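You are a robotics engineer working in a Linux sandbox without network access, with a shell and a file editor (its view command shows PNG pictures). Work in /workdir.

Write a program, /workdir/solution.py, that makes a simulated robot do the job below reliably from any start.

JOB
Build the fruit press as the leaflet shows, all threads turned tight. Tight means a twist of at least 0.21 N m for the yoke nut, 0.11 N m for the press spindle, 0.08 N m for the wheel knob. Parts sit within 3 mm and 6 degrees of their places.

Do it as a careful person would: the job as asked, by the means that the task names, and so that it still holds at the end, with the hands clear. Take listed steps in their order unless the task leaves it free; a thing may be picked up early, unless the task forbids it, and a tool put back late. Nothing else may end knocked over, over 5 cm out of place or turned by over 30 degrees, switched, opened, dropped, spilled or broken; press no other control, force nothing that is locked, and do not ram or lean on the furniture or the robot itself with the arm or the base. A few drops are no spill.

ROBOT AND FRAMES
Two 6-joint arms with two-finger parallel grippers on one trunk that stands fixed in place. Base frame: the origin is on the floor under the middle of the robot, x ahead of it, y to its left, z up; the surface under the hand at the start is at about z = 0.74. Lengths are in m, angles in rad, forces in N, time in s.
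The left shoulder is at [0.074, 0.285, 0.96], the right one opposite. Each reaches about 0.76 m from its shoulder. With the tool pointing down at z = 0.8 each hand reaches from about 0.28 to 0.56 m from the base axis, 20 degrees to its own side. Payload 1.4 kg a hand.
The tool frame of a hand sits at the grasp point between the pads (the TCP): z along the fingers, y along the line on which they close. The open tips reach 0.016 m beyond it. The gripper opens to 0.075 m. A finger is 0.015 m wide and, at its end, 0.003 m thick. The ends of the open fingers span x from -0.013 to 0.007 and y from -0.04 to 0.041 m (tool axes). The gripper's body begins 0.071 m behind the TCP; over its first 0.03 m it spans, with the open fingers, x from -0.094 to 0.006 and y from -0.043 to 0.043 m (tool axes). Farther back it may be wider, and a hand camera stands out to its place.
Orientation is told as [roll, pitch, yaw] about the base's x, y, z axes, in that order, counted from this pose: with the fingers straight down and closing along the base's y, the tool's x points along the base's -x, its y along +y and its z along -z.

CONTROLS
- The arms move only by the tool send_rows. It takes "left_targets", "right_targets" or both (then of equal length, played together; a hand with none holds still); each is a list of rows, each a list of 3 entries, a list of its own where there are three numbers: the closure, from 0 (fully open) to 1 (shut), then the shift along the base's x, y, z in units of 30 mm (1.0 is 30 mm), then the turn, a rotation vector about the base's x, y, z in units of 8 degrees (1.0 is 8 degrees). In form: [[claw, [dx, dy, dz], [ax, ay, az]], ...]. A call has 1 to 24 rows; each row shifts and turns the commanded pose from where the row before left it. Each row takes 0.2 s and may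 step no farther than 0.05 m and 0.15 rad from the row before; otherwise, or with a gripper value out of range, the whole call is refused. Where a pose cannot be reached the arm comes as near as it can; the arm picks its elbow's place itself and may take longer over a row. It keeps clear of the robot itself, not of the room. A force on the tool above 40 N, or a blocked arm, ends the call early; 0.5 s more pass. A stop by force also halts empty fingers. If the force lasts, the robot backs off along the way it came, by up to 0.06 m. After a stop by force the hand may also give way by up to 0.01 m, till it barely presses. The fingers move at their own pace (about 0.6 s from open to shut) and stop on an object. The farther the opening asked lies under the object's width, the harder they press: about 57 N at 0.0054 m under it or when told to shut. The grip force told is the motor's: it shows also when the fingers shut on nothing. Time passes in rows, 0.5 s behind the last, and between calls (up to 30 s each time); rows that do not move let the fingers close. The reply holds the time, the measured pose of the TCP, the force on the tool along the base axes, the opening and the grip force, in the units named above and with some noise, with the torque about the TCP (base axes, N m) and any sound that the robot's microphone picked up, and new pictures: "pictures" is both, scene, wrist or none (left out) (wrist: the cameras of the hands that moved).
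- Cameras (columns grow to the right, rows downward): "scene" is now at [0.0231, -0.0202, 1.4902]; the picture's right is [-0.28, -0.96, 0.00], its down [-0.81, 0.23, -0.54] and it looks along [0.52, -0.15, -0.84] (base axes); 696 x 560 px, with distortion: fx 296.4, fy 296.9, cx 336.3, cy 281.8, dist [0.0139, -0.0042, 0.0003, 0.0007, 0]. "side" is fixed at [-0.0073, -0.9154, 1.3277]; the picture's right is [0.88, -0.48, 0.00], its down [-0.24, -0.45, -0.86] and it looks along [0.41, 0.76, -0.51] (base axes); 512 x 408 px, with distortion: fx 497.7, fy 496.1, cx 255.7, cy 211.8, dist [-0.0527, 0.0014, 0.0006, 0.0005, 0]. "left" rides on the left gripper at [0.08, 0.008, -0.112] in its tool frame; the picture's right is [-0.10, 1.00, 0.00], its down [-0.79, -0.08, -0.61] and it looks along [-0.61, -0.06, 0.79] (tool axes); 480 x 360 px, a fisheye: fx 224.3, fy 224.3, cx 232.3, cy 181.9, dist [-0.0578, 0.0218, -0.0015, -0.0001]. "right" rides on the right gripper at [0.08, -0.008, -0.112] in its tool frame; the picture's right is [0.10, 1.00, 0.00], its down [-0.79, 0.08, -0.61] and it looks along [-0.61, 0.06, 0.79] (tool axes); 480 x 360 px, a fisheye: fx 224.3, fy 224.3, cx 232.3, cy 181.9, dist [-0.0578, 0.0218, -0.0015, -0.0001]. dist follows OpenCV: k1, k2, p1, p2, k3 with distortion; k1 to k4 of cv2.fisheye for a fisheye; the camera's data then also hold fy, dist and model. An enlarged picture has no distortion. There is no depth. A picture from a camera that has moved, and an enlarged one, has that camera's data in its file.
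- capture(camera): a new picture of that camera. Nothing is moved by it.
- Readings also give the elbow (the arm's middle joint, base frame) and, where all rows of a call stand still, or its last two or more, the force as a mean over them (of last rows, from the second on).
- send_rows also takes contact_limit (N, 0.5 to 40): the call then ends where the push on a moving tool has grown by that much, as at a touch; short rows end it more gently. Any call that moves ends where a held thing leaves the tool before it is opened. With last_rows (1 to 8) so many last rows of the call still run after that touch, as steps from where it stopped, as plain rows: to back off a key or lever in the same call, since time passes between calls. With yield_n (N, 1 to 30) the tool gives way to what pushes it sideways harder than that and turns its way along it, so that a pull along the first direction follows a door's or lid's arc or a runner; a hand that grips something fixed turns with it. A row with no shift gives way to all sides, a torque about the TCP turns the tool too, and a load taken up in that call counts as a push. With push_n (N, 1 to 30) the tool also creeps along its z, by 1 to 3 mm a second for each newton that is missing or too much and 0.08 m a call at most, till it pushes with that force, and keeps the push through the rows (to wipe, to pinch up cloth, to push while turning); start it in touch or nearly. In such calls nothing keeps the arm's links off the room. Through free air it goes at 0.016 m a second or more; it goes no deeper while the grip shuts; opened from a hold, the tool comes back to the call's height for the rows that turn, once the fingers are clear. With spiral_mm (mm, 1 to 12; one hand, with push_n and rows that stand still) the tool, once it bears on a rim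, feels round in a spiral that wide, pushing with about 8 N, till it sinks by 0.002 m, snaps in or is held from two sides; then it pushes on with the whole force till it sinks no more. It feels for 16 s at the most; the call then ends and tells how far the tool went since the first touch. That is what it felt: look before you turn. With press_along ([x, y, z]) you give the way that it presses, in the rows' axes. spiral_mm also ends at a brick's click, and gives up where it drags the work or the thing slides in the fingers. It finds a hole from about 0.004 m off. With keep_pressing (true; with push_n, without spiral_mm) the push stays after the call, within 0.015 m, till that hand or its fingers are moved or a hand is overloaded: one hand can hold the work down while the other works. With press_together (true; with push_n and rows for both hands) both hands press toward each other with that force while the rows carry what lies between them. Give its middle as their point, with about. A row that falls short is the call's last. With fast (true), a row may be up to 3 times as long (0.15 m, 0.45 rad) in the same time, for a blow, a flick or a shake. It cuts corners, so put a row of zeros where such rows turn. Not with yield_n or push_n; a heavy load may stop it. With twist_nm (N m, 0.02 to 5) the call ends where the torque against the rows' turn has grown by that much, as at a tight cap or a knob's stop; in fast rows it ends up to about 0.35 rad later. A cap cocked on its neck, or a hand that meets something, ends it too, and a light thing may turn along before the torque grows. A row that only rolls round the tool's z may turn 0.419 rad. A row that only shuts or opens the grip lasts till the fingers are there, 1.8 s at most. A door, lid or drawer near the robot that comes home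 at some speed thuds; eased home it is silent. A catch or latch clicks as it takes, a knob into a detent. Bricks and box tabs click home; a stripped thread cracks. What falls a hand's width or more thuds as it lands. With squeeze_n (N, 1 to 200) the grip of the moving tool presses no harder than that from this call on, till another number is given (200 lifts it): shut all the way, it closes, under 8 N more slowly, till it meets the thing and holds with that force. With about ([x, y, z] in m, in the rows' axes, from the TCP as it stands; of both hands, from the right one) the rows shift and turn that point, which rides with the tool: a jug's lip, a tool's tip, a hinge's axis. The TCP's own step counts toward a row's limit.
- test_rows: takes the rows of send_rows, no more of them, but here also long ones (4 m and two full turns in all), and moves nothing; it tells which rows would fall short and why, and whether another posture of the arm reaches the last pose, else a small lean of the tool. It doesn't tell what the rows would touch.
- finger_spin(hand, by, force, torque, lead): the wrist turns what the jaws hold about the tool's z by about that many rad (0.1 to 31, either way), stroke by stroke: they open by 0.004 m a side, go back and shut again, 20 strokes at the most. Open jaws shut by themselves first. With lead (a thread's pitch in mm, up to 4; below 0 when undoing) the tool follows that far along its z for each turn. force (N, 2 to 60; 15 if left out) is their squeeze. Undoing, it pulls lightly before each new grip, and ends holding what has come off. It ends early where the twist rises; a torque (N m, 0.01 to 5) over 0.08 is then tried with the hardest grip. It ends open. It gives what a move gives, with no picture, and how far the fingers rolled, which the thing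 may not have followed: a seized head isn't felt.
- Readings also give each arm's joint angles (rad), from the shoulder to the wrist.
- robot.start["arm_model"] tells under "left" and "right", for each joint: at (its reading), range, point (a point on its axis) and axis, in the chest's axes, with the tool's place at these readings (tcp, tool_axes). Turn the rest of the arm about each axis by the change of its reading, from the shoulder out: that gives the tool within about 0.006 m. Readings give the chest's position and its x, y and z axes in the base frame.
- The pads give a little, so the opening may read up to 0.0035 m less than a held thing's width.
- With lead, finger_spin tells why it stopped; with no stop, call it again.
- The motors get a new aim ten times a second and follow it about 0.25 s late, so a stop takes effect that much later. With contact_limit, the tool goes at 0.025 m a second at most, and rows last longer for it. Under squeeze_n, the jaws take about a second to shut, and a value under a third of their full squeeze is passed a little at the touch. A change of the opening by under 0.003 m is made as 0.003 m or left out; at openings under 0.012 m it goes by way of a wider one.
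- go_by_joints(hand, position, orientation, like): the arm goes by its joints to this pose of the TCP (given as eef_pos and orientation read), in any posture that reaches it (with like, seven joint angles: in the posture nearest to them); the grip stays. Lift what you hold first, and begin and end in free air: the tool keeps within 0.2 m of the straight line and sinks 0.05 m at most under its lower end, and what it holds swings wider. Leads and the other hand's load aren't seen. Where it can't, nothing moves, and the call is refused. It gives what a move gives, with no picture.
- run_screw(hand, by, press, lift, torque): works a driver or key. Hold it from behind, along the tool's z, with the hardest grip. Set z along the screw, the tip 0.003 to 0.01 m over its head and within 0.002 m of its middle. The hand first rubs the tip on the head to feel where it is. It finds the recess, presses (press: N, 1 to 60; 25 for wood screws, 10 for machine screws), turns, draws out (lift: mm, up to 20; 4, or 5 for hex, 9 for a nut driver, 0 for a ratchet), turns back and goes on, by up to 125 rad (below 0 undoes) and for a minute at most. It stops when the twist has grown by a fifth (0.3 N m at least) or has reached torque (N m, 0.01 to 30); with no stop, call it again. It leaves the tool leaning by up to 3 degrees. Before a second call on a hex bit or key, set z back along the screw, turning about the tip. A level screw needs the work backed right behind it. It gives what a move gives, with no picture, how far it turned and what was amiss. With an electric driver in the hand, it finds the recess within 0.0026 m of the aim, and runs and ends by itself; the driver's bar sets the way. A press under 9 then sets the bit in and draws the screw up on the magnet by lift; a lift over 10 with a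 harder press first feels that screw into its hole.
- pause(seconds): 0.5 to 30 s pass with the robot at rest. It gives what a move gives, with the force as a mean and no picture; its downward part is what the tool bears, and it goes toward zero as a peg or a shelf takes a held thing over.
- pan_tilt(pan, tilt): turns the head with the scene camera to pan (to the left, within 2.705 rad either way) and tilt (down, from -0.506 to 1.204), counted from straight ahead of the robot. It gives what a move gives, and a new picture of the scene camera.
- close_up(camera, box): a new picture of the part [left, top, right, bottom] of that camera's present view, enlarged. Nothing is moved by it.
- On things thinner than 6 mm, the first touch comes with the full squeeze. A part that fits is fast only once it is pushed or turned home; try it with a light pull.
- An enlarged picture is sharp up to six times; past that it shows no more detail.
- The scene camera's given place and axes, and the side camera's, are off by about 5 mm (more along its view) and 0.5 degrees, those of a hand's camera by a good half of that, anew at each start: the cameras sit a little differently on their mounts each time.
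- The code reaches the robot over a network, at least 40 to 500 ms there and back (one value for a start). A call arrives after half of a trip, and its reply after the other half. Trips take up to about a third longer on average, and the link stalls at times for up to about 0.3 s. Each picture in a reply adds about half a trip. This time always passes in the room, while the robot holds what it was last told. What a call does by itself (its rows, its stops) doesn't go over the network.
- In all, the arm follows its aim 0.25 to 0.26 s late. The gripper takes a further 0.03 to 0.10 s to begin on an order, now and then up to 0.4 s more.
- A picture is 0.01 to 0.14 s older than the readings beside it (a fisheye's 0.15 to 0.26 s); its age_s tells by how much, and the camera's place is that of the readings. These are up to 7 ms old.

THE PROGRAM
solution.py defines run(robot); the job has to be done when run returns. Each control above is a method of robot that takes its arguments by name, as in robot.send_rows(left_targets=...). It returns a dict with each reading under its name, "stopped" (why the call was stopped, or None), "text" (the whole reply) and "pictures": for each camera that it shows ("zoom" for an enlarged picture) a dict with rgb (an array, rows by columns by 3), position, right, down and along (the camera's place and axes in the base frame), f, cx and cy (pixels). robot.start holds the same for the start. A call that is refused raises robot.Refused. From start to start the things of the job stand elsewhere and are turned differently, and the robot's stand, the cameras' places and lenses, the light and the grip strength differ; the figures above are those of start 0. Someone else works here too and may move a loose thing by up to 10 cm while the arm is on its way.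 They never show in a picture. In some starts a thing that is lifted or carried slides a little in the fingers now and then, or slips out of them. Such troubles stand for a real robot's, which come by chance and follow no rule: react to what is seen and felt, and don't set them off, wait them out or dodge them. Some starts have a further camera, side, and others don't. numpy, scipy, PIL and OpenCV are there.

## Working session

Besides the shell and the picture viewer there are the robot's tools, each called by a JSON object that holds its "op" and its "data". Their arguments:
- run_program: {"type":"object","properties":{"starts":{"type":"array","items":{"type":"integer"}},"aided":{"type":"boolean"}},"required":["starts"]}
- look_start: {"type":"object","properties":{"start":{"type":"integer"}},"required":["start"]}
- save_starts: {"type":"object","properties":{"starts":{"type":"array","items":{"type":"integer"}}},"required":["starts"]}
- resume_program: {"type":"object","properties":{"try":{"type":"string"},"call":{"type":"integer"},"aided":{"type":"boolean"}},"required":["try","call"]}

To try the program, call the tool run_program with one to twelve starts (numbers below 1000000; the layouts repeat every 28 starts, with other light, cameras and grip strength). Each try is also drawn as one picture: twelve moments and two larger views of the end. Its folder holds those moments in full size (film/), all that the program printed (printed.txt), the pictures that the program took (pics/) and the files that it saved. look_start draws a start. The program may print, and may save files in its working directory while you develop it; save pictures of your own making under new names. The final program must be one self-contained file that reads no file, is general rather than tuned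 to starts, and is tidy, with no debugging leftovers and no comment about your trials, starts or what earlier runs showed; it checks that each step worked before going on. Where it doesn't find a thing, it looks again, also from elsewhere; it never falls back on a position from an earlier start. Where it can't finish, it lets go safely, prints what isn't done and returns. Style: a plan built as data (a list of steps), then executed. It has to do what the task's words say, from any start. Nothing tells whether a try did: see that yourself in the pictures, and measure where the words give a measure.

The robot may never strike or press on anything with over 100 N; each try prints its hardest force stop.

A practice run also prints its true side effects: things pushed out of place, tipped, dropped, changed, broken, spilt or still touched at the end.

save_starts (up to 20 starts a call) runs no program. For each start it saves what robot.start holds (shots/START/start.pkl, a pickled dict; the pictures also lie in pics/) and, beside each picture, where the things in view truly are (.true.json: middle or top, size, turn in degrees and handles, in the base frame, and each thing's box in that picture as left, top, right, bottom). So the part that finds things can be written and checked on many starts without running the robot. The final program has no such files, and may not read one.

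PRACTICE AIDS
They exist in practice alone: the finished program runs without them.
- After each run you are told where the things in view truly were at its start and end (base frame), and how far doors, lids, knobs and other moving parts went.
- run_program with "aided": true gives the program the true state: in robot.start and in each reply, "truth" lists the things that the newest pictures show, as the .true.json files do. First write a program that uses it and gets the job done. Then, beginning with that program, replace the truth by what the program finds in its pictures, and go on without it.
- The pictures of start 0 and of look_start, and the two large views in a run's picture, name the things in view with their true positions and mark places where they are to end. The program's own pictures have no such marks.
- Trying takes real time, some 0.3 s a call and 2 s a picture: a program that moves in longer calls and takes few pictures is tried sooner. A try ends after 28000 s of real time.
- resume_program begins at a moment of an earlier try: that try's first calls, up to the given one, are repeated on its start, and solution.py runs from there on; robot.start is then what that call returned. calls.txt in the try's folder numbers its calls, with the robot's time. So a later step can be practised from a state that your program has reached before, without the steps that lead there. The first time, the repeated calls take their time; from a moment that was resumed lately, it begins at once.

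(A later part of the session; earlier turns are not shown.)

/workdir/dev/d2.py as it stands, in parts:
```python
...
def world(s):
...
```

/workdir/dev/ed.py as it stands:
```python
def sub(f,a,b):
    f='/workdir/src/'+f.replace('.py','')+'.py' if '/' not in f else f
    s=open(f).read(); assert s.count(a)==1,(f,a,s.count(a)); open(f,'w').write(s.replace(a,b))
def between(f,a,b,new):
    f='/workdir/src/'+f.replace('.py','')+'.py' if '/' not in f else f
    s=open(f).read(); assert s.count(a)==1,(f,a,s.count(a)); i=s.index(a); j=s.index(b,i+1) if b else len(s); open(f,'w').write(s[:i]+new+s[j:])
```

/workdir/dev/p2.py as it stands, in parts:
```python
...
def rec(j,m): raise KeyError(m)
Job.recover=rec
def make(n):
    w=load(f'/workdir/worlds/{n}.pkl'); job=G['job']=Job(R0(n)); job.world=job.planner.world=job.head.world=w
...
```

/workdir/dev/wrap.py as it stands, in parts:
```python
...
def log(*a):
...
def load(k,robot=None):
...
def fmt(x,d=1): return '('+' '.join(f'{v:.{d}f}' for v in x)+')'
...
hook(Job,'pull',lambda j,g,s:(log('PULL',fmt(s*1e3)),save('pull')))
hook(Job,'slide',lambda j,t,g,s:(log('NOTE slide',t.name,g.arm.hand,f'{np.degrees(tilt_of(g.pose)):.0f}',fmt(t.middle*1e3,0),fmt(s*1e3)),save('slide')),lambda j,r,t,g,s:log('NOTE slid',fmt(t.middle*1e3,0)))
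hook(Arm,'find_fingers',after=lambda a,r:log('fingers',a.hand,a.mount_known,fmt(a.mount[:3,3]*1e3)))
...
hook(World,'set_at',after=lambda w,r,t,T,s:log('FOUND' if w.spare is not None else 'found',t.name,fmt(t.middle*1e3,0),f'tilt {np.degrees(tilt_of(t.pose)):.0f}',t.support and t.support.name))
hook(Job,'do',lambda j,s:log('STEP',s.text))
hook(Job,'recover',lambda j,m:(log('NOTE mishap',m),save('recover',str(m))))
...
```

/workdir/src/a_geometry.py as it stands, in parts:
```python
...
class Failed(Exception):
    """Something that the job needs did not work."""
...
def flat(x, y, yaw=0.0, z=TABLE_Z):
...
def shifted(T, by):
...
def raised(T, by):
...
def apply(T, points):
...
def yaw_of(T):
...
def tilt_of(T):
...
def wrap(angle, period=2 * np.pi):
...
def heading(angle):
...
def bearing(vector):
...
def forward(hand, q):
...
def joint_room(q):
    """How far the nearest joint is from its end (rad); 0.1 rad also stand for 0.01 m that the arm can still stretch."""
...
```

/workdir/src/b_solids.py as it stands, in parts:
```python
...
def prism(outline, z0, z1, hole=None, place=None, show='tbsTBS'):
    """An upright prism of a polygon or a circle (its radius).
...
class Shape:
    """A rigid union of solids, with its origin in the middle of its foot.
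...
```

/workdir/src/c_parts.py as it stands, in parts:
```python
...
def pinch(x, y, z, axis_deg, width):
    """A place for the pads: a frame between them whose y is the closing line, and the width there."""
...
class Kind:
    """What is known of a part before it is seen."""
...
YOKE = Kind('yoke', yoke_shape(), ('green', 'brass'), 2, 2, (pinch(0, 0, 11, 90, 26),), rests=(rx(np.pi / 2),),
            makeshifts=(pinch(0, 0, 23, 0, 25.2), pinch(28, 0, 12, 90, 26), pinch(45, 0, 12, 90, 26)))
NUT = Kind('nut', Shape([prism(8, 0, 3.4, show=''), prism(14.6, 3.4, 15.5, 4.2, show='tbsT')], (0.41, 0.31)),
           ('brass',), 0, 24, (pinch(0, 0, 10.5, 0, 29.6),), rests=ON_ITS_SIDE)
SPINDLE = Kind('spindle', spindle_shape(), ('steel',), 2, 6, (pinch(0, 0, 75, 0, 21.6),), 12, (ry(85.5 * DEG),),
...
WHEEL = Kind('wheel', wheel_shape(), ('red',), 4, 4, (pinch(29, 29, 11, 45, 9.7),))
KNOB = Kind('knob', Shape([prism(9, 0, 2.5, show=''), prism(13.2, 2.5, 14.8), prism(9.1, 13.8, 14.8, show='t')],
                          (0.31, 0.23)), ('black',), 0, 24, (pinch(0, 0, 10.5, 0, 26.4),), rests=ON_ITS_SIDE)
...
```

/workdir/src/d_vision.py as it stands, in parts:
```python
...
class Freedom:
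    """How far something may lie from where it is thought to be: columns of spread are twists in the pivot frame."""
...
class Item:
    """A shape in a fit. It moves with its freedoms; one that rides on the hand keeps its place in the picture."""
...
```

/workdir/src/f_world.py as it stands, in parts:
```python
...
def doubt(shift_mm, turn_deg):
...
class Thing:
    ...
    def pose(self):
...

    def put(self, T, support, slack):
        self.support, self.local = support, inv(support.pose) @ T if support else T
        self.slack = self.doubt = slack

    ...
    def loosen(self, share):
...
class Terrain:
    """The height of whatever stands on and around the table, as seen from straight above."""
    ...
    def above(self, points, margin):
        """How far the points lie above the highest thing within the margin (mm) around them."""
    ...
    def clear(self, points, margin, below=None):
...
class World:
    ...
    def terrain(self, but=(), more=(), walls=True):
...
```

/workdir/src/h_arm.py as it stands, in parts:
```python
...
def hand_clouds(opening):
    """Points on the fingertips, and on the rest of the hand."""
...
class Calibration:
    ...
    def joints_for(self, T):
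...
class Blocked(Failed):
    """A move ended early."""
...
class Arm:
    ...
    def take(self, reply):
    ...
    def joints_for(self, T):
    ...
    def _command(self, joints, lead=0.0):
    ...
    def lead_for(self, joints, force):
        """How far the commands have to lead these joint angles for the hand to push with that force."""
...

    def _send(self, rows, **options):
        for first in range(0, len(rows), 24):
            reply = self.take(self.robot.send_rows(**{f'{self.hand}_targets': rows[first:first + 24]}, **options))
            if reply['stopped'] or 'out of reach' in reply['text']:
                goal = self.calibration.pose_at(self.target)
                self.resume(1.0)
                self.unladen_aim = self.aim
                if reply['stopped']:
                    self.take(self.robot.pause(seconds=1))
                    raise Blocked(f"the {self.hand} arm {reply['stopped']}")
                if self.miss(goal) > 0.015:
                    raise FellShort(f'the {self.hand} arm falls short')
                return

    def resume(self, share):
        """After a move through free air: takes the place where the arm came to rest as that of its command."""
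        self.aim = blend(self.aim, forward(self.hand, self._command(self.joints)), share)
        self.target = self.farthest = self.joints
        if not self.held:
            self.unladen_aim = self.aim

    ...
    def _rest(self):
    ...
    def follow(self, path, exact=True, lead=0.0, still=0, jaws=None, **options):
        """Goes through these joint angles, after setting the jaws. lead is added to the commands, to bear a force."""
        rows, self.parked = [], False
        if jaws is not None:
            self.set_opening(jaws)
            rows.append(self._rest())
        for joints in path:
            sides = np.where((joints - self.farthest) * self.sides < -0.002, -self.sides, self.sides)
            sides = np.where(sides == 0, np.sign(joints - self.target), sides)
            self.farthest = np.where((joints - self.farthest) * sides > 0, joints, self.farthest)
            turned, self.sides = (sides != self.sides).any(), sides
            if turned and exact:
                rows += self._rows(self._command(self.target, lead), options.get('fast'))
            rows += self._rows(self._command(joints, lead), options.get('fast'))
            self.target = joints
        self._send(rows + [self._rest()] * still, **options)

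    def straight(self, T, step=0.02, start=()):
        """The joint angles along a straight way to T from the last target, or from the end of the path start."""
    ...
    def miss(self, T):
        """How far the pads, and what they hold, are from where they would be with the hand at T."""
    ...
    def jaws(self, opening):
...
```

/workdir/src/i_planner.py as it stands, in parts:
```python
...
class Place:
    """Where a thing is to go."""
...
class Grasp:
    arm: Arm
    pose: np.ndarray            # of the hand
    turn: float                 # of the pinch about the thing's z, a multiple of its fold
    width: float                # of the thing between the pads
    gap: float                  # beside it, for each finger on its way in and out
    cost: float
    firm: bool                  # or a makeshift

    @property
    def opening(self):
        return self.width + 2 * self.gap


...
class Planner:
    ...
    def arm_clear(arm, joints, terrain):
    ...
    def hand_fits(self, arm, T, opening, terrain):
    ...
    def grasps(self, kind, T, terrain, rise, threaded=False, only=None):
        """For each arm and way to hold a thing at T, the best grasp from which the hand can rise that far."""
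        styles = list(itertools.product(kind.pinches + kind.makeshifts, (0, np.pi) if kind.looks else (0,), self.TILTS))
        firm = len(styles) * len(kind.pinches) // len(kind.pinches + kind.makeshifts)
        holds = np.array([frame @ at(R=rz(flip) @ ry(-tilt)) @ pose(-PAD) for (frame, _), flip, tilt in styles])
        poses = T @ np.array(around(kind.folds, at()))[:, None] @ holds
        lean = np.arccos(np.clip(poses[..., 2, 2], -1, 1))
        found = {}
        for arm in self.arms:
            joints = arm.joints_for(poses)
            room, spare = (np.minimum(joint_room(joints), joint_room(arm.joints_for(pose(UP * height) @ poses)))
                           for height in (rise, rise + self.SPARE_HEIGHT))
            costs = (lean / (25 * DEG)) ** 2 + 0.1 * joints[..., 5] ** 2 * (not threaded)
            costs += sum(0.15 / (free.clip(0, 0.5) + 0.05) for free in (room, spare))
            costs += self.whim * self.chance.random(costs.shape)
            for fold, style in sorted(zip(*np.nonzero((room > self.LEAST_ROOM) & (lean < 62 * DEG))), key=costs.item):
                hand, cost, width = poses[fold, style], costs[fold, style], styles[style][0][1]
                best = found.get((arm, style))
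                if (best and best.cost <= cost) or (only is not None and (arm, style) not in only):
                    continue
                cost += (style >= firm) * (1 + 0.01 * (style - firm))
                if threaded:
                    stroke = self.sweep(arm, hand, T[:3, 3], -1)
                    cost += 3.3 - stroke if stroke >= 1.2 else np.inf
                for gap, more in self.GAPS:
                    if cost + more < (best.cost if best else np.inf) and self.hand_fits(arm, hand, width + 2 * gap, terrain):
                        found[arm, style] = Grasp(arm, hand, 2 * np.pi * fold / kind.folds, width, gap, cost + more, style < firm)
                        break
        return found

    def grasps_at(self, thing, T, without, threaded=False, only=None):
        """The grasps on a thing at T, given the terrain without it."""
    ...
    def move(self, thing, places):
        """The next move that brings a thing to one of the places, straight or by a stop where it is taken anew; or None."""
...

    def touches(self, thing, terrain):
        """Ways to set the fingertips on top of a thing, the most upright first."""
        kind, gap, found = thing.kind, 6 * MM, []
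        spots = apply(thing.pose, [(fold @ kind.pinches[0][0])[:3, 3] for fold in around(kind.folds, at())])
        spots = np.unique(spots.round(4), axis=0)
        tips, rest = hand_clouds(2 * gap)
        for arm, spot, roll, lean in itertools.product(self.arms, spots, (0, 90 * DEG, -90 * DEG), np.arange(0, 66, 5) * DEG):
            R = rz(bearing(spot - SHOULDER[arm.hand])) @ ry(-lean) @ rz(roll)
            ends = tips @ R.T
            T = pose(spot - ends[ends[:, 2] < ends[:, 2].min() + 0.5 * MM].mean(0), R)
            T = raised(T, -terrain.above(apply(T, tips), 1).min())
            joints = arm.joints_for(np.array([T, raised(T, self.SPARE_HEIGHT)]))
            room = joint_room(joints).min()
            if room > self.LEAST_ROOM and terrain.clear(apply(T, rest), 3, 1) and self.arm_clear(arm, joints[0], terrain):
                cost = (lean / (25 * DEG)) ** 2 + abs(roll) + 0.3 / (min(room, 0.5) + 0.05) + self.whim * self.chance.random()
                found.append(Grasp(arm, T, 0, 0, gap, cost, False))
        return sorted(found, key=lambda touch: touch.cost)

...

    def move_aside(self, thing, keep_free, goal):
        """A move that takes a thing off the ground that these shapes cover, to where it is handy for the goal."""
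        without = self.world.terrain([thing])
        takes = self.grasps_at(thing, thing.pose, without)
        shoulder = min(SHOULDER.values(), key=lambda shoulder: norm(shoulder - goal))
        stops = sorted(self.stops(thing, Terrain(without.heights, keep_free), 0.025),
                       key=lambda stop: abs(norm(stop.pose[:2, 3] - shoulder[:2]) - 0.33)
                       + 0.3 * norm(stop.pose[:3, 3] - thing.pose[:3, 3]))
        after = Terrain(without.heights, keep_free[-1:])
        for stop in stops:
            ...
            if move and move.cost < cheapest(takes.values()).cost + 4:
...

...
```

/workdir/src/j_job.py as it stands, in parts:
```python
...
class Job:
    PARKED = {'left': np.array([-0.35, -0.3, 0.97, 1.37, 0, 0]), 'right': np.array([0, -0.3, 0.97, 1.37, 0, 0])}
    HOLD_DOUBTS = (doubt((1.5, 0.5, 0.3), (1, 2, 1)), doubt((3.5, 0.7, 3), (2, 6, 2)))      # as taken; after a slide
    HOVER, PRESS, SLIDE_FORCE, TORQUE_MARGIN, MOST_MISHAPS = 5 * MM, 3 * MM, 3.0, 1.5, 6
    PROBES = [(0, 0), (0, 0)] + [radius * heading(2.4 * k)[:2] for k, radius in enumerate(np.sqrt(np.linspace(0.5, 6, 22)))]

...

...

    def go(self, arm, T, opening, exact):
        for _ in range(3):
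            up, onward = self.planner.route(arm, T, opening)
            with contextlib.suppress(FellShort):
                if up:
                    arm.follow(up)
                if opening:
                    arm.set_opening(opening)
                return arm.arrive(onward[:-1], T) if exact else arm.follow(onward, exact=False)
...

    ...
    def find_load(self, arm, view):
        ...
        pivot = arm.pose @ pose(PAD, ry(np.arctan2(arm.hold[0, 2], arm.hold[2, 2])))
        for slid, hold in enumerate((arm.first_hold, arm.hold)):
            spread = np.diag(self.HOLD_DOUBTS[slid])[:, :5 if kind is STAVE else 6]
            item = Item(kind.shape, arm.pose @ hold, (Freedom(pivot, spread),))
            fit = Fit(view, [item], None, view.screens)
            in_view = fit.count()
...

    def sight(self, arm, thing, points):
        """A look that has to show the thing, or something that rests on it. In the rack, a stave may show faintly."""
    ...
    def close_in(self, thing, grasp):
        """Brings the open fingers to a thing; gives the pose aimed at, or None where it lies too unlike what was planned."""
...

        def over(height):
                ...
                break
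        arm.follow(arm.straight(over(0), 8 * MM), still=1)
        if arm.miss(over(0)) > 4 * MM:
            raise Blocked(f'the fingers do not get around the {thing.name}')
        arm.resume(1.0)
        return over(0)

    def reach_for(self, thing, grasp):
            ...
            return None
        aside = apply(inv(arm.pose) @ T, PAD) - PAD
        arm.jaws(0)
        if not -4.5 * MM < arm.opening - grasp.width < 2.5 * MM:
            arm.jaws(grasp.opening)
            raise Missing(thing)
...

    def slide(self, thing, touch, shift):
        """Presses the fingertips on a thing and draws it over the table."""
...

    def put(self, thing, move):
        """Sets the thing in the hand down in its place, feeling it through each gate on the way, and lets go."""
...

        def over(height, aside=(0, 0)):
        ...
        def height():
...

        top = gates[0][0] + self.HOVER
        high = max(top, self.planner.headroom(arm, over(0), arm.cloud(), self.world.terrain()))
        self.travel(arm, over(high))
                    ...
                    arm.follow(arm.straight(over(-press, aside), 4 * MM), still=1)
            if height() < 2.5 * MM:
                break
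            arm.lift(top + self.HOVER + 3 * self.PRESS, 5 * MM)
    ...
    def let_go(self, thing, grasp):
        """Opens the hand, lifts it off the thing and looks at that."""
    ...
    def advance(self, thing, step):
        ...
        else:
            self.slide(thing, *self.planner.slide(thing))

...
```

View /workdir/v/a.png

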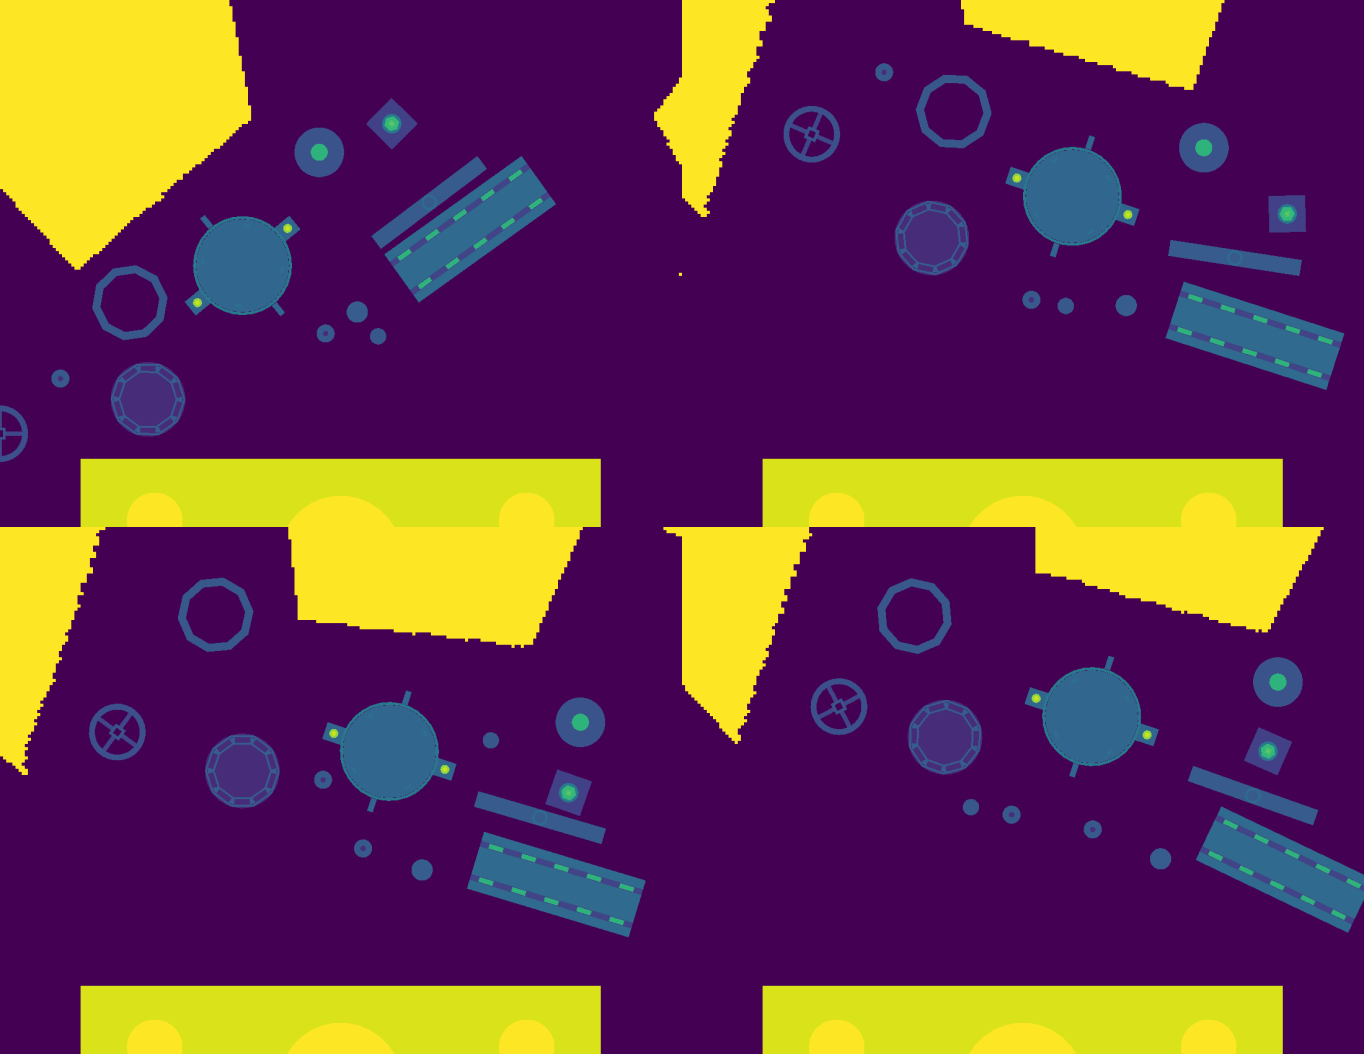

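```bash
cd /workdir/dev; export OMP_NUM_THREADS=1 OPENBLAS_NUM_THREADS=1; cp -r ../src /tmp/src_031; cat > e_.py <<'E'
from ed import *
# A: models and hold estimate
sub('c_parts',"""NUT = Kind('nut', Shape([prism(8, 0, 3.4, show=''), prism(14.6, 3.4, 15.5, 4.2, show='tbsT')], (0.41, 0.31)),
           ('brass',), 0, 24, (pinch(0, 0, 10.5, 0, 29.6),), rests=ON_ITS_SIDE)""",
"""NUT = Kind('nut', Shape([prism(8, 0, 4, show=''), prism(14.4, 4, 15.4, 4.4, show='tbsT')], (0.41, 0.31)),
           ('brass',), 0, 24, (pinch(0, 0, 10.5, 0, 29.4),), rests=ON_ITS_SIDE)""")
sub('c_parts',"prism(9, 0, 2.5, show=''), prism(13.2, 2.5, 14.8), prism(9.1, 13.8, 14.8, show='t')","prism(9, 0, 2.3, show=''), prism(12.9, 2.3, 14.6), prism(9.1, 13.6, 14.6, show='t')")
sub('c_parts',"makeshifts=(pinch(0, 0, 23, 0, 25.2), pinch(28, 0, 12, 90, 26), pinch(45, 0, 12, 90, 26)))",
 "makeshifts=(*(pinch(0, 0, z, 0, 25.2) for z in (23, 26)), *(pinch(x, 0, 12, 90, 26) for x in (28, 45))))")
sub('j_job',"""    HOLD_DOUBTS = (doubt((1.5, 0.5, 0.3), (1, 2, 1)), doubt((3.5, 0.7, 3), (2, 6, 2)))      # as taken; after a slide
    HOVER, PRESS, SLIDE_FORCE, TORQUE_MARGIN, MOST_MISHAPS = 5 * MM, 3 * MM, 3.0, 1.5, 6
""","""    HOLD_DOUBTS = (doubt((1.5, 0.5, 0.3), (1, 2, 1)), doubt((1.5, 0.7, 3), (2, 6, 2)))      # as taken; after a slide
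    HOVER, PRESS, TUG, TORQUE_MARGIN, MOST_MISHAPS = 5 * MM, 3 * MM, 12 * MM, 1.5, 6
""")
sub('j_job',"""        for slid, hold in enumerate((arm.first_hold, arm.hold)):
            spread = np.diag(self.HOLD_DOUBTS[slid])[:, :5 if kind is STAVE else 6]
            item = Item(kind.shape, arm.pose @ hold, (Freedom(pivot, spread),))
""","""        sight_line = apply(inv(pivot), view.pose[:3, 3])
        ways = np.eye(6)                # it shifts across the line of sight, along the closing line, and downward
        ways[:3, 0], ways[:3, 2] = np.cross([0, 1, 0], sight_line) / norm(sight_line), pivot[2, :3] * [1, 0, 1]
        for slid, hold in enumerate((arm.first_hold, arm.hold)):
            spread = (ways * self.HOLD_DOUBTS[slid])[:, :5 if kind is STAVE else 6]
            item = Item(kind.shape, arm.pose @ hold, (Freedom(pivot, spread),))
""")
# B
sub('j_job',"""        arm.follow(arm.straight(over(0), 8 * MM), still=1)
        if arm.miss(over(0)) > 4 * MM:
            raise Blocked(f'the fingers do not get around the {thing.name}')
        arm.resume(1.0)
        return over(0)
""","""        for _ in range(3):
            arm.follow(arm.straight(over(0), 8 * MM), still=1)
            arm.resume(1.0)
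            if arm.miss(over(0)) < 3 * MM:
                return over(0)
        raise Blocked(f'the fingers do not get around the {thing.name}')
""")
sub('j_job',"""        aside = apply(inv(arm.pose) @ T, PAD) - PAD
        arm.jaws(0)
        if not""","""        arm.jaws(0)
        aside = apply(inv(arm.pose) @ T, PAD) - PAD
        if not""")
# C
between('j_job',"    def slide(self, thing, touch, shift):","    def put(self",'''    def rake(self, thing, hook, shift):
        """Sets the shut fingers behind an edge of a thing and draws it over the table."""
        arm, T = hook.arm, self.close_in(thing, hook)
        if T is not None:
            arm.follow(arm.straight(shifted(T, shift), 5 * MM), lead=arm.lead_for(arm.joints, -UP), still=1)
            moved = (arm.pose[:3, 3] - T[:3, 3]) * [1, 1, 0]
            thing.put(shifted(thing.pose, moved * (1 - hook.gap / norm(shift))), None, ON_TABLE)
            thing.loosen(3)
            self.let_go(thing, hook)

''')
sub('j_job',"self.slide(thing, *self.planner.slide(thing))","self.rake(thing, *self.planner.rake(thing))")
between('i_planner',"    def touches(self","    def move_aside(",'''    def hooks(self, thing, way, terrain):
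        """Ways to set the shut fingers behind an edge of a thing so that they can draw it that way, the best first."""
        shape, opening, gap, found = thing.kind.shape, 2 * MM, 4 * MM, []
        alone, (tips, rest) = Terrain(0 * terrain.heights, [(shape, thing.pose)]), hand_clouds(opening)
        spots = thing.middle - np.outer(np.arange(-shape.radius, shape.radius + 0.04, MM), way)
        for arm, roll, lean in itertools.product(self.arms, (0, 90 * DEG, -90 * DEG), np.arange(0, 66, 4) * DEG):
            R = rz(bearing(thing.middle - SHOULDER[arm.hand])) @ ry(-lean) @ rz(roll)
            ends = tips @ R.T
            starts = spots - ends[ends[:, 2] < ends[:, 2].min() + 0.5 * MM].mean(0)
            rises = -alone.above(starts[:, None] + np.vstack([tips, rest[rest[:, 2] < 0.03]]) @ R.T, 0).min(1)
            depths = np.maximum.accumulate(rises) - rises
            for depth in np.array([9, 6, 4, 2.5, 1.5]) * MM:
                first = np.argmax(depths >= depth)
                if not first or first + 3 >= len(spots):
                    continue
                T = pose(starts[first + (3 if depth > 3 * MM else 0)] + UP * rises[first], R)
                joints = arm.joints_for(np.array([T, raised(T, depth + self.SPARE_HEIGHT)]))
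                room = joint_room(joints).min()
                if room > 0 and terrain.clear(apply(T, rest), 2, 0) and self.arm_clear(arm, joints[0], terrain):
                    cost = (lean / (25 * DEG)) ** 2 + 30 * MM / depth + 0.3 / (min(room, 0.5) + 0.05)
                    found.append(Grasp(arm, T, 0, 0, opening, gap, cost + self.whim * self.chance.random(), False))
        return sorted(found, key=lambda hook: hook.cost)

    def rake(self, thing):
        """A hook and a shift that draw a thing over the table to where it is easier to take."""
        def trouble(shift):
            takes = self.grasps_at(thing, shifted(thing.pose, shift), without).values()
            return min([take.cost + 3 * (not take.firm) for take in takes], default=50) + 25 * norm(shift)

        def passes(hook, shift):
            return all(joint_room(hook.arm.joints_for(T)) > 0 and self.hand_fits(hook.arm, T, hook.opening, without)
                       for T in (shifted(hook.pose, share * shift) for share in shares))
        without, skin = self.world.terrain([thing]), apply(thing.pose, thing.kind.shape.skin[::3])
        homeward = bearing(min((shoulder - thing.middle for shoulder in SHOULDER.values()), key=norm))
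        options, shares = [], np.linspace(0, 1, 6)[1:]
        for aside in np.array([0, 15, -15, 30, -30, 60, -60]) * DEG if skin[:, 2].max() < TABLE_Z + 0.03 else ():
            hooks = self.hooks(thing, heading(homeward + aside), self.world.terrain())[:12]
            for shift in np.outer((0.025, 0.05, 0.075, 0.1), heading(homeward + aside)):
                if not all(without.clear(skin + share * shift, 4, -2) for share in shares):
                    break
                hook = next((hook for hook in hooks if passes(hook, shift)), None)
                options += [(trouble(shift) + hook.cost + 10 * abs(aside), hook, shift)] if hook else []
        if not options:
            raise Failed(f'no hand gets the {thing.name} to its place')
        return min(options, key=lambda option: option[0])[1:]

''')
sub('i_planner',"""    gap: float                  # beside it, for each finger on its way in and out
    cost: float
    firm: bool                  # or a makeshift

    @property
    def opening(self):
        return self.width + 2 * self.gap
""","""    opening: float              # of the fingers on their way in and out
    gap: float                  # the room that they have then
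    cost: float
    firm: bool                  # or a makeshift
""")
sub('i_planner',"""                    if cost + more < (best.cost if best else np.inf) and self.hand_fits(arm, hand, width + 2 * gap, terrain):
                        found[arm, style] = Grasp(arm, hand, 2 * np.pi * fold / kind.folds, width, gap, cost + more, style < firm)
""","""                    turn, opening = 2 * np.pi * fold / kind.folds, width + 2 * gap
                    if cost + more < (best.cost if best else np.inf) and self.hand_fits(arm, hand, opening, terrain):
                        found[arm, style] = Grasp(arm, hand, turn, width, opening, gap, cost + more, style < firm)
""")
# E
sub('h_arm',"""    def _send(self, rows, **options):""","""    def _send(self, rows, lead=0.0, **options):""")
sub('h_arm',"""                self.resume(1.0)
                self.unladen_aim = self.aim
""","""                self.resume(1.0, 0.0 if reply['stopped'] else lead)
                self.unladen_aim = self.aim
""")
sub('h_arm',"if self.miss(goal) > 0.015:","if self.miss(goal) > 0.015 or np.any(lead):")
sub('h_arm',"""    def resume(self, share):""","""    def resume(self, share, lead=0.0):""")
sub('h_arm',"forward(self.hand, self._command(self.joints)), share)","forward(self.hand, self._command(self.joints, lead)), share)")
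sub('h_arm',"self._send(rows + [self._rest()] * still, **options)","self._send(rows + [self._rest()] * still, lead=lead, **options)")
# tug test
sub('j_job',"""        top = gates[0][0] + self.HOVER
""","""        def caught(aside):
            \"\"\"Whether the place holds the thing against a light tug to and fro along the camera's line of sight.\"\"\"
            ends, way = [], heading(yaw_of(grasp.pose))[:2] * self.TUG
            for side in (-1, 1, 0):
                arm.follow(arm.straight(over(-self.PRESS, aside + side * way), 4 * MM), still=1)
                ends.append(arm.pose[:2, 3])
            return norm(ends[1] - ends[0]) < self.TUG

        top = gates[0][0] + self.HOVER
""")
sub('j_job',"""            if height() < 2.5 * MM:
                break""","""            if height() < 2.5 * MM and (not place.thread or gates[0][0] > 0.01 or caught(aside)):
                break""")
sub('/workdir/dev/wrap.py',"hook(Job,'slide',lambda","hook(Job,'rake',lambda")
sub('/workdir/dev/p2.py',"hook(Job,'slide',lambda","hook(Job,'rake',lambda")
E
python3 e_.py; cat > q1.py <<'E'
from p2 import *
for n,name in ((13,'second nut'),(3,'hoop'),(16,'hoop'),(12,'yoke'),(13,'wheel')):
    job=make(n); w=job.world; t=[t for t in w.things if t.name==name][0]
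    t0=time.time(); way=heading(bearing(min((s-t.middle for s in SHOULDER.values()),key=norm)))
    for h in job.planner.hooks(t,way,w.terrain())[:4]:
        q=h.arm.joints_for(h.pose); tips=apply(h.pose,hand_clouds(h.opening)[0]); lo=tips[tips[:,2].argmin()]
        print(n,name,h.arm.hand,f'lean {np.degrees(tilt_of(h.pose)):.0f} roll {np.degrees(q[5]):.0f} room {joint_room(q):.2f} cost {h.cost:.1f} low z {(lo[2]-TABLE_Z)*1e3:.1f} past {(t.middle-lo)@way*1e3:.1f}')
    try: h,s=job.planner.rake(t); print('  ->',fmt(s*1e3),round(time.time()-t0,1))
    except Failed as e: print(e)
    print('  move',job.planner.move(t,[Place(None,flat(.35,.0))]) is not None)
E
python3 q1.py; python3 - <<'E'
import json
for x in json.load(open('/workdir/shots/13/pics/000_scene.true.json')):
    if 'nut' in x['name']: print(x)
E
```

```text
13 second nut left lean 64 roll -88 room 0.07 cost 21.1 low z 12.6 past 19.6
13 second nut left lean 64 roll 88 room 0.07 cost 21.1 low z 12.6 past 19.6
13 second nut left lean 60 roll -88 room 0.01 cost 23.0 low z 12.0 past 19.6
13 second nut left lean 60 roll 88 room 0.01 cost 23.0 low z 12.0 past 19.6
  -> (-99.4 10.5 0.0) 2.9
  move False
3 hoop left lean 40 roll -86 room 0.23 cost 7.0 low z 5.5 past -32.9
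3 hoop left lean 40 roll 86 room 0.23 cost 7.0 low z 5.5 past -32.9
3 hoop left lean 44 roll 87 room 0.32 cost 7.2 low z 4.8 past -28.9
3 hoop left lean 44 roll -87 room 0.31 cost 7.3 low z 4.8 past -27.9
  -> (-99.0 14.0 0.0) 4.5
  move False
16 hoop left lean 40 roll -86 room 0.20 cost 7.1 low z 5.5 past -32.9
16 hoop left lean 40 roll 86 room 0.20 cost 7.1 low z 5.5 past -32.9
16 hoop left lean 44 roll 87 room 0.31 cost 7.3 low z 4.8 past -30.9
16 hoop left lean 44 roll -87 room 0.30 cost 7.3 low z 4.8 past -29.9
  -> (-73.8 13.3 0.0) 4.4
  move False
12 yoke right lean 16 roll 85 room 0.43 cost 4.4 low z 12.5 past 19.4
12 yoke right lean 12 roll 85 room 0.25 cost 4.7 low z 12.1 past 19.4
12 yoke right lean 24 roll 0 room 0.35 cost 5.1 low z 14.4 past 19.3
12 yoke right lean 28 roll 0 room 0.52 cost 5.1 low z 14.8 past 20.3
  -> (-18.3 17.0 0.0) 5.1Traceback (most recent call last):
  File "/workdir/dev/q1.py", line 10, in <module>
    print('  move',job.planner.move(t,[Place(None,flat(.35,.0))]) is not None)
                   ~~~~~~~~~~~~~~~~^^^^^^^^^^^^^^^^^^^^^^^^^^^^^^
  File "/workdir/src/i_planner.py", line 194, in move
    raise Failed(f'no hand gets at the place of the {thing.name}')
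lib.Failed: no hand gets at the place of the yoke
Traceback (most recent call last):
  File "<stdin>", line 3, in <module>
TypeError: string indices must be integers, not 'str'
```

```bash
cd /workdir; export OMP_NUM_THREADS=1 OPENBLAS_NUM_THREADS=1; cat > dev/e_.py <<'E'
from ed import *
sub('i_planner',"options, shares = [], np.linspace(0, 1, 6)[1:]\n        for aside","options, shares = [], np.linspace(0, 1, 6)\n        for aside")
sub('i_planner',"if not all(without.clear(skin + share * shift, 4, -2) for share in shares):","if not all(without.clear(skin + share * shift, 4, -2) for share in shares[1:]):")
E
cd dev; python3 e_.py; (python3 p2.py 12 3 > /tmp/a1.txt 2>&1 &  python3 p2.py 13 16 > /tmp/a2.txt 2>&1; wait; cat /tmp/a1.txt /tmp/a2.txt); cd ..; ls runs | tr '\n' ' '; echo; grep -i -H "leaves\|left the\|slipp\|no longer" runs/0[12]*/log.txt runs/03*/log.txt | cut -c1-200 | head -30
```

```text
12 cap:l0> nut:l0> pull170l sieve:l0 r10 r0 r10 r10G6 r20 r20 r20 r20 r40 r20> l30 hoop:l0 block:l50 cap:l0 yoke:r30m> yoke:l10 nut:l0s3.2 FAILED the first nut does not go all the way down @put<carry<advance<do [808s 32cpu]
3 cap:r0> nut:r0> nut:r20> pull160r sieve:l10 r20 r0 r0 r10 r0 r10 r10 r10 r10G6 r20 SLIDE hoop l40 (-99 14 0) hoop:l30 block:r20 cap:r0 yoke:r20m> yoke:r10 nut:r0s3.2 FAILED the first nut does not go all the way down @put<carry<advance<do [804s 34cpu]
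13 cap:r0> nut:l10> knob:r0> pull170r sieve:l20 r0 r0 r10 r10 r0 r0 r10 r10 r10G6 r20 hoop:l50 block:r30 cap:r0 yoke:r10 nut:r10s3.2 FAILED the first nut does not go all the way down @put<carry<advance<do [768s 26cpu]
16 cap:r0> nut:r0> pull180r sieve:l20 r0 r0 r0 r10 r10 r0 r10 r10 r10G6 r20 SLIDE hoop l40 (-98 18 0) hoop:l30 block:r30 cap:r0 yoke:r0 nut:r0s3.2 FAILED the first nut does not go all the way down @put<carry<advance<do [749s 30cpu]
002_start0 003_start0 004_start0 005_start0 006_start0 007_start0 008_start0 008_start1 008_start10 008_start11 008_start2 008_start3 008_start4 008_start5 008_start6 008_start7 008_start8 008_start9 009_start0 010_start0 010_start1 010_start2 010_start3 011_start12 011_start13 011_start14 011_start15 011_start16 011_start17 011_start18 011_start19 012_start0 012_start3 012_start5 012_start7 013_start5 014_start2 014_start5 015_start2 016_start2 017_start0 017_start2 017_start3 017_start5 018_start0 018_start2 018_start3 018_start5 019_start3 020_start3 021_start3 022_start3 023_start3 024_start3 025_start3 026_start3 027_start3 028_start3 029_start0 029_start2 029_start3 029_start4 030_start12 030_start13 030_start5 030_start7 031_start0 031_start12 031_start13 031_start7 
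runs/013_start5/log.txt:[25] TEXT stopped in row 7 (right hand): the held thing left the tool; the commanded pose is now the measured one stopped in row 7 (right hand): the held thing left the tool; t
runs/013_start5/log.txt:lib.Blocked: the right arm stopped in row 7 (right hand): the held thing left the tool; the commanded pose is now the measured one
runs/017_start5/log.txt:[42] TEXT stopped in row 6 (right hand): the held thing left the tool; the commanded pose is now the measured one stopped in row 6 (right hand): the held thing left the tool; t
runs/017_start5/log.txt:lib.Blocked: the right arm stopped in row 6 (right hand): the held thing left the tool; the commanded pose is now the measured one
runs/021_start3/log.txt:[459] TEXT stopped in row 1 (right hand): the held thing left the tool; the commanded pose is now the measured one stopped in row 1 (right hand): the held thing left the tool; 
runs/026_start3/log.txt:[282] TEXT stopped in row 5 (right hand): the held thing left the tool; the commanded pose is now the measured one stopped in row 5 (right hand): the held thing left the tool; 
runs/027_start3/log.txt:[271] TEXT stopped in row 8 (right hand): the held thing left the tool; the commanded pose is now the measured one stopped in row 8 (right hand): the held thing left the tool; 
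runs/030_start12/log.txt:[91] TEXT stopped in row 2 (left hand): the held thing left the tool; the commanded pose is now the measured one stopped in row 2 (left hand): the held thing left the tool; th
runs/030_start12/log.txt:[127] TEXT stopped in row 2 (left hand): the held thing left the tool; the commanded pose is now the measured one stopped in row 2 (left hand): the held thing left the tool; t
runs/030_start12/log.txt:[151] TEXT stopped in row 5 (left hand): the held thing left the tool; the commanded pose is now the measured one stopped in row 5 (left hand): the held thing left the tool; t
runs/030_start12/log.txt:[152] NOTE mishap the left arm stopped in row 5 (left hand): the held thing left the tool; the commanded pose is now the measured one
runs/031_start7/log.txt:[27] TEXT stopped in row 1 (right hand): the held thing left the tool; the commanded pose is now the measured one stopped in row 1 (right hand): the held thing left the tool; t
runs/031_start7/log.txt:[28] NOTE mishap the right arm stopped in row 1 (right hand): the held thing left the tool; the commanded pose is now the measured one
```

```bash
cd /workdir; cat > dev/e_.py <<'E'
from ed import *
between('j_job',"        def caught(aside):","        top = gates","")
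sub('j_job',"gates[0][0] > 0.01 or caught(aside)):","gates[0][0] > 0.01 or self.caught(arm, over(-self.PRESS, aside))):")
sub('j_job',"    def put(self, thing, move):",'''    def caught(self, arm, T):
        """Whether something holds the load, with the hand at T, against a light tug to and fro along the line of sight."""
        ends = []
        for side in (-1, 1, 0):
            arm.follow(arm.straight(shifted(T, side * self.TUG * heading(yaw_of(T))), 4 * MM), still=1)
            ends.append(arm.pose[:2, 3])
        return norm(ends[1] - ends[0]) < self.TUG

    def put(self, thing, move):''')
open('/workdir/dev/p2.py','a').write('')
sub('/workdir/dev/p2.py',"Job.recover=rec\n","Job.recover=rec; Job.caught=lambda *a:True\n")
sub('/workdir/dev/wrap.py',"hook(Job,'do',","hook(Job,'caught',lambda j,a,T:log('tug'),lambda j,r,a,T:log('NOTE caught',r))\nhook(Job,'do',")
E
cd dev; python3 e_.py; cd ..; grep -n -B7 -A1 "left the tool" runs/013_start5/log.txt runs/017_start5/log.txt runs/031_start7/log.txt | cut -c1-170 | grep -v "lib.Blocked\|File\|\^\^" | head -40; grep "CARRY\|PULL\|left the tool" runs/030_start12/log.txt | cut -c1-110 | head -12; python3 dev/sm.py runs/030_start5 runs/030_start7 runs/018_start5 | cut -c1-140 | head -50
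```

```text
runs/013_start5/log.txt-17-[19]  LOOK r corr (0.6 -2.4 -0.7) (-0.3 -0.0 0.0) base:401/0.68 sieve:259/0.67 hoop:161/0.84 rack:150/0.86 yoke:108/0.84 block:90/0.91 0.2s
runs/013_start5/log.txt-18-[20]  r rows15 z50 lag (-0.1 0.1 1.3) (0.1 0.1 -0.3) F (2 0 0) M (-0.05 0.02 -0.01) w33.9
runs/013_start5/log.txt-19-[21]  LOOK r corr (1.0 -3.8 -4.0) (-0.4 -0.1 0.1) sieve:1565/0.55(1.1 0.5 0.0) hoop:18/0.52 0.1s
runs/013_start5/log.txt-20-[22]  r rows3 z43 lag (-1.4 -0.4 -0.6) (-0.1 -0.1 -0.1) F (-1 -0 1) M (0.04 0.01 -0.01) w33.9
runs/013_start5/log.txt-21-[23]  r rows5 z24 lag (-2.6 -0.6 -1.0) (-0.4 0.5 0.0) F (-1 -1 2) M (0.00 0.00 -0.03) w33.9
runs/013_start5/log.txt-22-[24]  r rows1 z24 lag (0.4 1.1 0.1) (0.3 -0.1 -0.1) F (1 -0 1) M (-0.08 0.05 -0.03) w14.5
runs/013_start5/log.txt-23-[24] STATE put 5a9a18b2d46c call 24 t 40.6
runs/013_start5/log.txt:24:[25] TEXT stopped in row 7 (right hand): the held thing left the tool; the commanded pose is now the measured one stopped in row 7 (right hand)
runs/013_start5/log.txt-25-[25] Traceback (most recent call last):
--
runs/013_start5/log.txt-46-    self._send(rows + [[self.closure, [0, 0, 0], [0, 0, 0]]] * still, **options)
runs/013_start5/log.txt-49-    r=f(s,*a,**k)
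runs/013_start5/log.txt-51-    raise Blocked(f"the {self.hand} arm {reply['stopped']}")
runs/013_start5/log.txt-53-
--
runs/017_start5/log.txt-39-[36]  r rows3 z131 lag (2.8 1.4 4.6) (0.4 -0.3 0.5) F (-2 0 -2) M (0.01 -0.04 0.05) w34.5
runs/017_start5/log.txt-40-[37]  r rows9 z117 lag (0.6 1.3 2.6) (0.3 -0.4 0.0) F (-0 0 1) M (0.08 0.04 0.00) w47.3
runs/017_start5/log.txt-41-[38]  LOOK r corr (-0.5 0.6 1.0) (0.3 0.5 -0.2) block:501/86/81(-0.7 1.2 0.0) knob:86/60/55 0.1s
runs/017_start5/log.txt-42-[39]  r rows9 z109 lag (1.5 1.0 -1.2) (0.3 -0.2 -0.0) F (-0 0 1) M (0.00 -0.03 -0.07) w47.3
runs/017_start5/log.txt-43-[40]  r rows4 z84 lag (0.3 1.0 -2.0) (0.5 0.1 0.1) F (-2 1 -0) M (0.00 -0.04 -0.04) w47.3
runs/017_start5/log.txt-44-[41]  r rows1 z84 lag (0.2 -0.4 0.1) (-0.3 -0.1 0.0) F (0 -1 1) M (0.08 0.02 -0.02) w26.7
runs/017_start5/log.txt-45-[41] STATE put 90e9f7b8e4e4 call 41 t 73.1
runs/017_start5/log.txt:46:[42] TEXT stopped in row 6 (right hand): the held thing left the tool; the commanded pose is now the measured one stopped in row 6 (right hand)
runs/017_start5/log.txt-47-[42] Traceback (most recent call last):
--
runs/017_start5/log.txt-74-    self._send(rows + [[self.closure, [0, 0, 0], [0, 0, 0]]] * still, **options)
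runs/017_start5/log.txt-77-    r=f(s,*a,**k)
runs/017_start5/log.txt-79-    raise Blocked(f"the {self.hand} arm {reply['stopped']}")
runs/017_start5/log.txt-81-
--
runs/031_start7/log.txt-31-[21]  LOOK r corr (-1.1 -0.4 -0.7) (-0.1 0.1 0.0) rack:256/80/29 5:220/76/72 yoke:133/84/78 sieve:116/58/54 0.2s
runs/031_start7/log.txt-32-[22]  LOOK r corr (0.0 -0.4 -0.5) (-0.0 0.0 0.0) nut:154/65/63(-0.8 0.1 0.0) rack:215/52/21 5:112/72/68 knob:98/54/45 0.1s
runs/031_start7/log.txt-33-[23]  r rows12 z40 lag (-0.8 -0.7 -1.7) (-0.1 0.1 0.1) F (-0 0 2) M (-0.02 0.03 -0.01) w50.0
runs/031_start7/log.txt-34-[24]  r rows4 z20 lag (-0.4 -0.7 -0.2) (-0.1 0.1 0.2) F (0 0 0) M (0.01 0.00 -0.03) w50.0
runs/031_start7/log.txt-35-[25]  r rows1 z19 lag (-0.3 -0.5 -0.8) (-0.0 0.2 0.1) F (-0 -1 2) M (0.06 -0.03 0.00) w28.7
runs/031_start7/log.txt-36-[25] STATE put 1c5a705aa1a0 call 25 t 39.9
runs/031_start7/log.txt-37-[26]  r rows4 z72 lag (3.5 0.7 2.0) (0.0 -0.2 0.1) F (0 0 -2) M (0.02 -0.04 -0.01) w20.0
runs/031_start7/log.txt:38:[27] TEXT stopped in row 1 (right hand): the held thing left the tool; the commanded pose is now the measured one stopped in row 1 (right hand)
runs/031_start7/log.txt:39:[28] NOTE mishap the right arm stopped in row 1 (right hand): the held thing left the tool; the commanded pose is now the measured one
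runs/031_start7/log.txt-40-[28] STATE recover 2f0465d90ff0 call 28 t 43.7
[38] CARRY thrust cap left tilt 0/0 gaps 10/10 cost 1.4 to table (330 250 740)
[53] CARRY second nut left tilt 0/0 gaps 10/10 cost 1.1 to table (355 425 740)
[69] PULL (-131.2 -108.1 0.0)
[91] TEXT stopped in row 2 (left hand): the held thing left the tool; the commanded pose is now the measured o
[107] PULL (-67.6 -59.4 0.0)
[127] TEXT stopped in row 2 (left hand): the held thing left the tool; the commanded pose is now the measured 
[143] CARRY sieve left tilt 0/0 gaps 10/10 cost 1.2 to press base (0 0 22)
[151] TEXT stopped in row 5 (left hand): the held thing left the tool; the commanded pose is now the measured 
[152] NOTE mishap the left arm stopped in row 5 (left hand): the held thing left the tool; the commanded pose 
[162] CARRY sieve left tilt 0/0 gaps 10/10 cost 1.3 to press base (0 0 22)
[180] CARRY stave 10 right tilt 10/10 gaps 10/10 cost 1.9 to sieve (40 -29 3)
[199] CARRY stave 5 right tilt 10/10 gaps 10/10 cost 1.9 to sieve (-15 -48 3)
== runs/030_start5
13 sieve right 0/0 10/10 1.2 @6 put@25 calls 12+10 looks 8 (0.3 -0.0 -0.4 -0.1 -0.2 0.0)
35 stave 1 right 0/0 10/10 1.3 @34 put@43 calls 8+12 looks 5 (0.0 0.1 -0.0 0.3 -0.1 -0.3)
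55 stave 6 right 0/0 10/10 1.3 @54 put@63 calls 8+11 looks 6 (-0.2 0.6 -0.3 0.4 0.1 -0.2)
74 stave 2 right 0/0 10/10 1.4 @73 put@80 calls 6+11 looks 5 (0.1 -0.2 -0.0 0.0 0.3 0.3)
91 stave 7 right 10/10 10/10 1.5 @90 put@98 calls 7+10 looks 6 (-0.1 -0.3 -0.1 0.3 -0.1 -2.3)
108 stave 3 right 10/10 10/10 1.5 @107 put@115 calls 7+13 looks 5 (-0.1 0.1 0.0 0.2 0.1 0.1)
128 stave 8 right 10/10 10/10 1.7 @127 put@135 put@186
  234 NOTE mishap the stave 8 does not go in
  237 MISSING None ['stave 8']
  245 FOUND stave 8 (190 -520 786) tilt 0 None
  245 NOTE still missing []
245 stave 4 right 10/10 10/10 1.7 @238 put@251 calls 6+12 looks 5 (0.1 -0.2 -0.1 0.2 0.0 -0.0)
263 stave 9 right 0/0 10/10 1.9 @262 put@269 calls 6+12 looks 5 (0.0 -0.3 -0.1 0.1 0.2 0.7)
281 stave 5 right 10/10 10/6 2.0 @280 put@287 calls 6+12 looks 5 (-0.2 -0.2 0.1 0.5 0.2 -0.4)
299 stave 10 right 20/20 10/10 2.4 @298 put@307 calls 8+13 looks 5 (0.2 0.1 0.1 0.5 -0.3 0.1)
320 stave 8 right 20/20 10/10 2.9 @319 put@327 calls 7+12 looks 5 (1.1 -0.3 0.0 0.9 3.6 -4.1)
339 hoop right 0/0 10/10 1.4 @338 put@346 calls 7+11 looks 6 (1.9 0.3 0.7 0.7 -0.2 0.1)
357 press block right 10/10 10/10 1.5 @356 put@364 calls 7+11 looks 5 (-2.2 0.0 -0.3 0.6 -0.3 -0.0)
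375 thrust cap right 0/0 10/10 1.4 @374 put@382 calls 7+11 looks 6 (-0.0 -0.5 0.3 -0.5 0.3 0.0)
393 yoke right 0/0 10/10 1.5 @392 put@400 calls 7+9 looks 4 (-0.1 -0.3 -0.8 -0.4 0.2 0.1)
409 first nut right 0/0 10/10 1.4 @408 put@417 screw@425
  450 TEXT stopped in row 24 (right hand): the torque grew by the amount asked; the commanded pose is now the measured one stopped in ro
  455 TEXT stopped in row 4 (right hand): the torque grew by the amount asked; the commanded pose is now the measured one stopped in row
  456 SCREWED first nut True
  !ValueError: cannot convert float NaN to integer
== runs/030_start7
13 first nut right 0/0 10/10 1.1 >table @6 put@25 calls 12+8 looks 7 (-2.3 0.9 0.0 0.0 0.0 -0.0)
33 second nut right 0/0 10/10 1.1 >table @32 put@40 calls 7+8 looks 4 (-1.7 1.4 0.0 0.0 0.0 -0.0)
48 knob right 0/0 10/10 1.1 >table @47 put@55 calls 7+8 looks 4 (0.9 -0.8 0.0 0.0 0.0 -0.0)
  63 PULL (-160.0 -3.9 0.0)
96 sieve left 0/0 10/10 1.8 @95 put@110 calls 14+12 looks 8 (-0.5 0.9 -0.7 -0.4 -0.1 -0.1)
122 stave 5 right 20/20 10/10 2.5 @121 put@130 calls 8+10 looks 5 (0.6 -0.1 -0.1 0.4 0.1 -0.1)
140 stave 10 right 10/10 10/10 2.4 @139 put@147 calls 7+11 looks 5 (-0.2 0.0 -0.2 0.0 0.1 0.5)
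158 stave 4 right 0/0 10/10 1.6 @157 put@164 calls 6+11 looks 5 (-2.2 -0.8 0.2 -0.6 1.8 0.8)
175 stave 9 right 10/10 10/10 1.6 @174 put@180 calls 5+12 looks 5 (-1.4 -0.5 0.0 0.1 1.2 -0.7)
192 stave 3 right 10/10 10/10 1.7 @191 put@199 calls 7+17 looks 6 (0.3 -0.4 0.2 0.4 -0.1 -1.3)
216 stave 8 right 0/0 10/10 1.7 @215 put@222 calls 6+12 looks 5 (-2.8 -0.4 -0.0 0.2 2.5 3.0)
234 stave 8 right 2/0 10/10 2.2 @233 put@240 calls 6+18 looks 6 (-2.9 -0.3 0.0 0.3 2.4 2.9)
258 stave 8 right 2/0 10/10 2.2 @257 put@265 calls 7+11 looks 5 (-0.2 -0.1 -0.1 0.3 0.1 -1.0)
276 stave 2 right 10/10 10/10 1.9 @275 put@283 calls 7+14 looks 5 (-0.3 0.1 0.2 -0.2 -0.2 -0.0)
297 stave 7 right 10/10 10/10 2.3 @296 put@304 calls 7+23 looks 7 (-0.0 0.1 -0.0 -0.0 -0.9 0.3)
327 stave 1 right 10/10 10/6 2.4 @326 put@333 calls 6+11 looks 5 (0.2 -0.2 0.1 -0.7 -0.6 -0.2)
344 stave 6 right 20/20 10/10 2.6 @343 put@351 calls 7+13 looks 5 (1.7 0.5 0.1 -0.3 -1.2 -1.1)
364 hoop left 40/40 10/10 8.2 @363
  366 TEXT None left hand out of reach, approached as far as the arm can: row 9 (row 9: the arm can't take that pose from this posture; 
  370 NOTE mishap the hoop is not where it was
  370 MISSING hoop []
  371 TEXT None left hand out of reach, approached as far as the arm can: row 1 (row 1: the arm can't take that pose from this posture; 
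  378 NOTE still missing []
```

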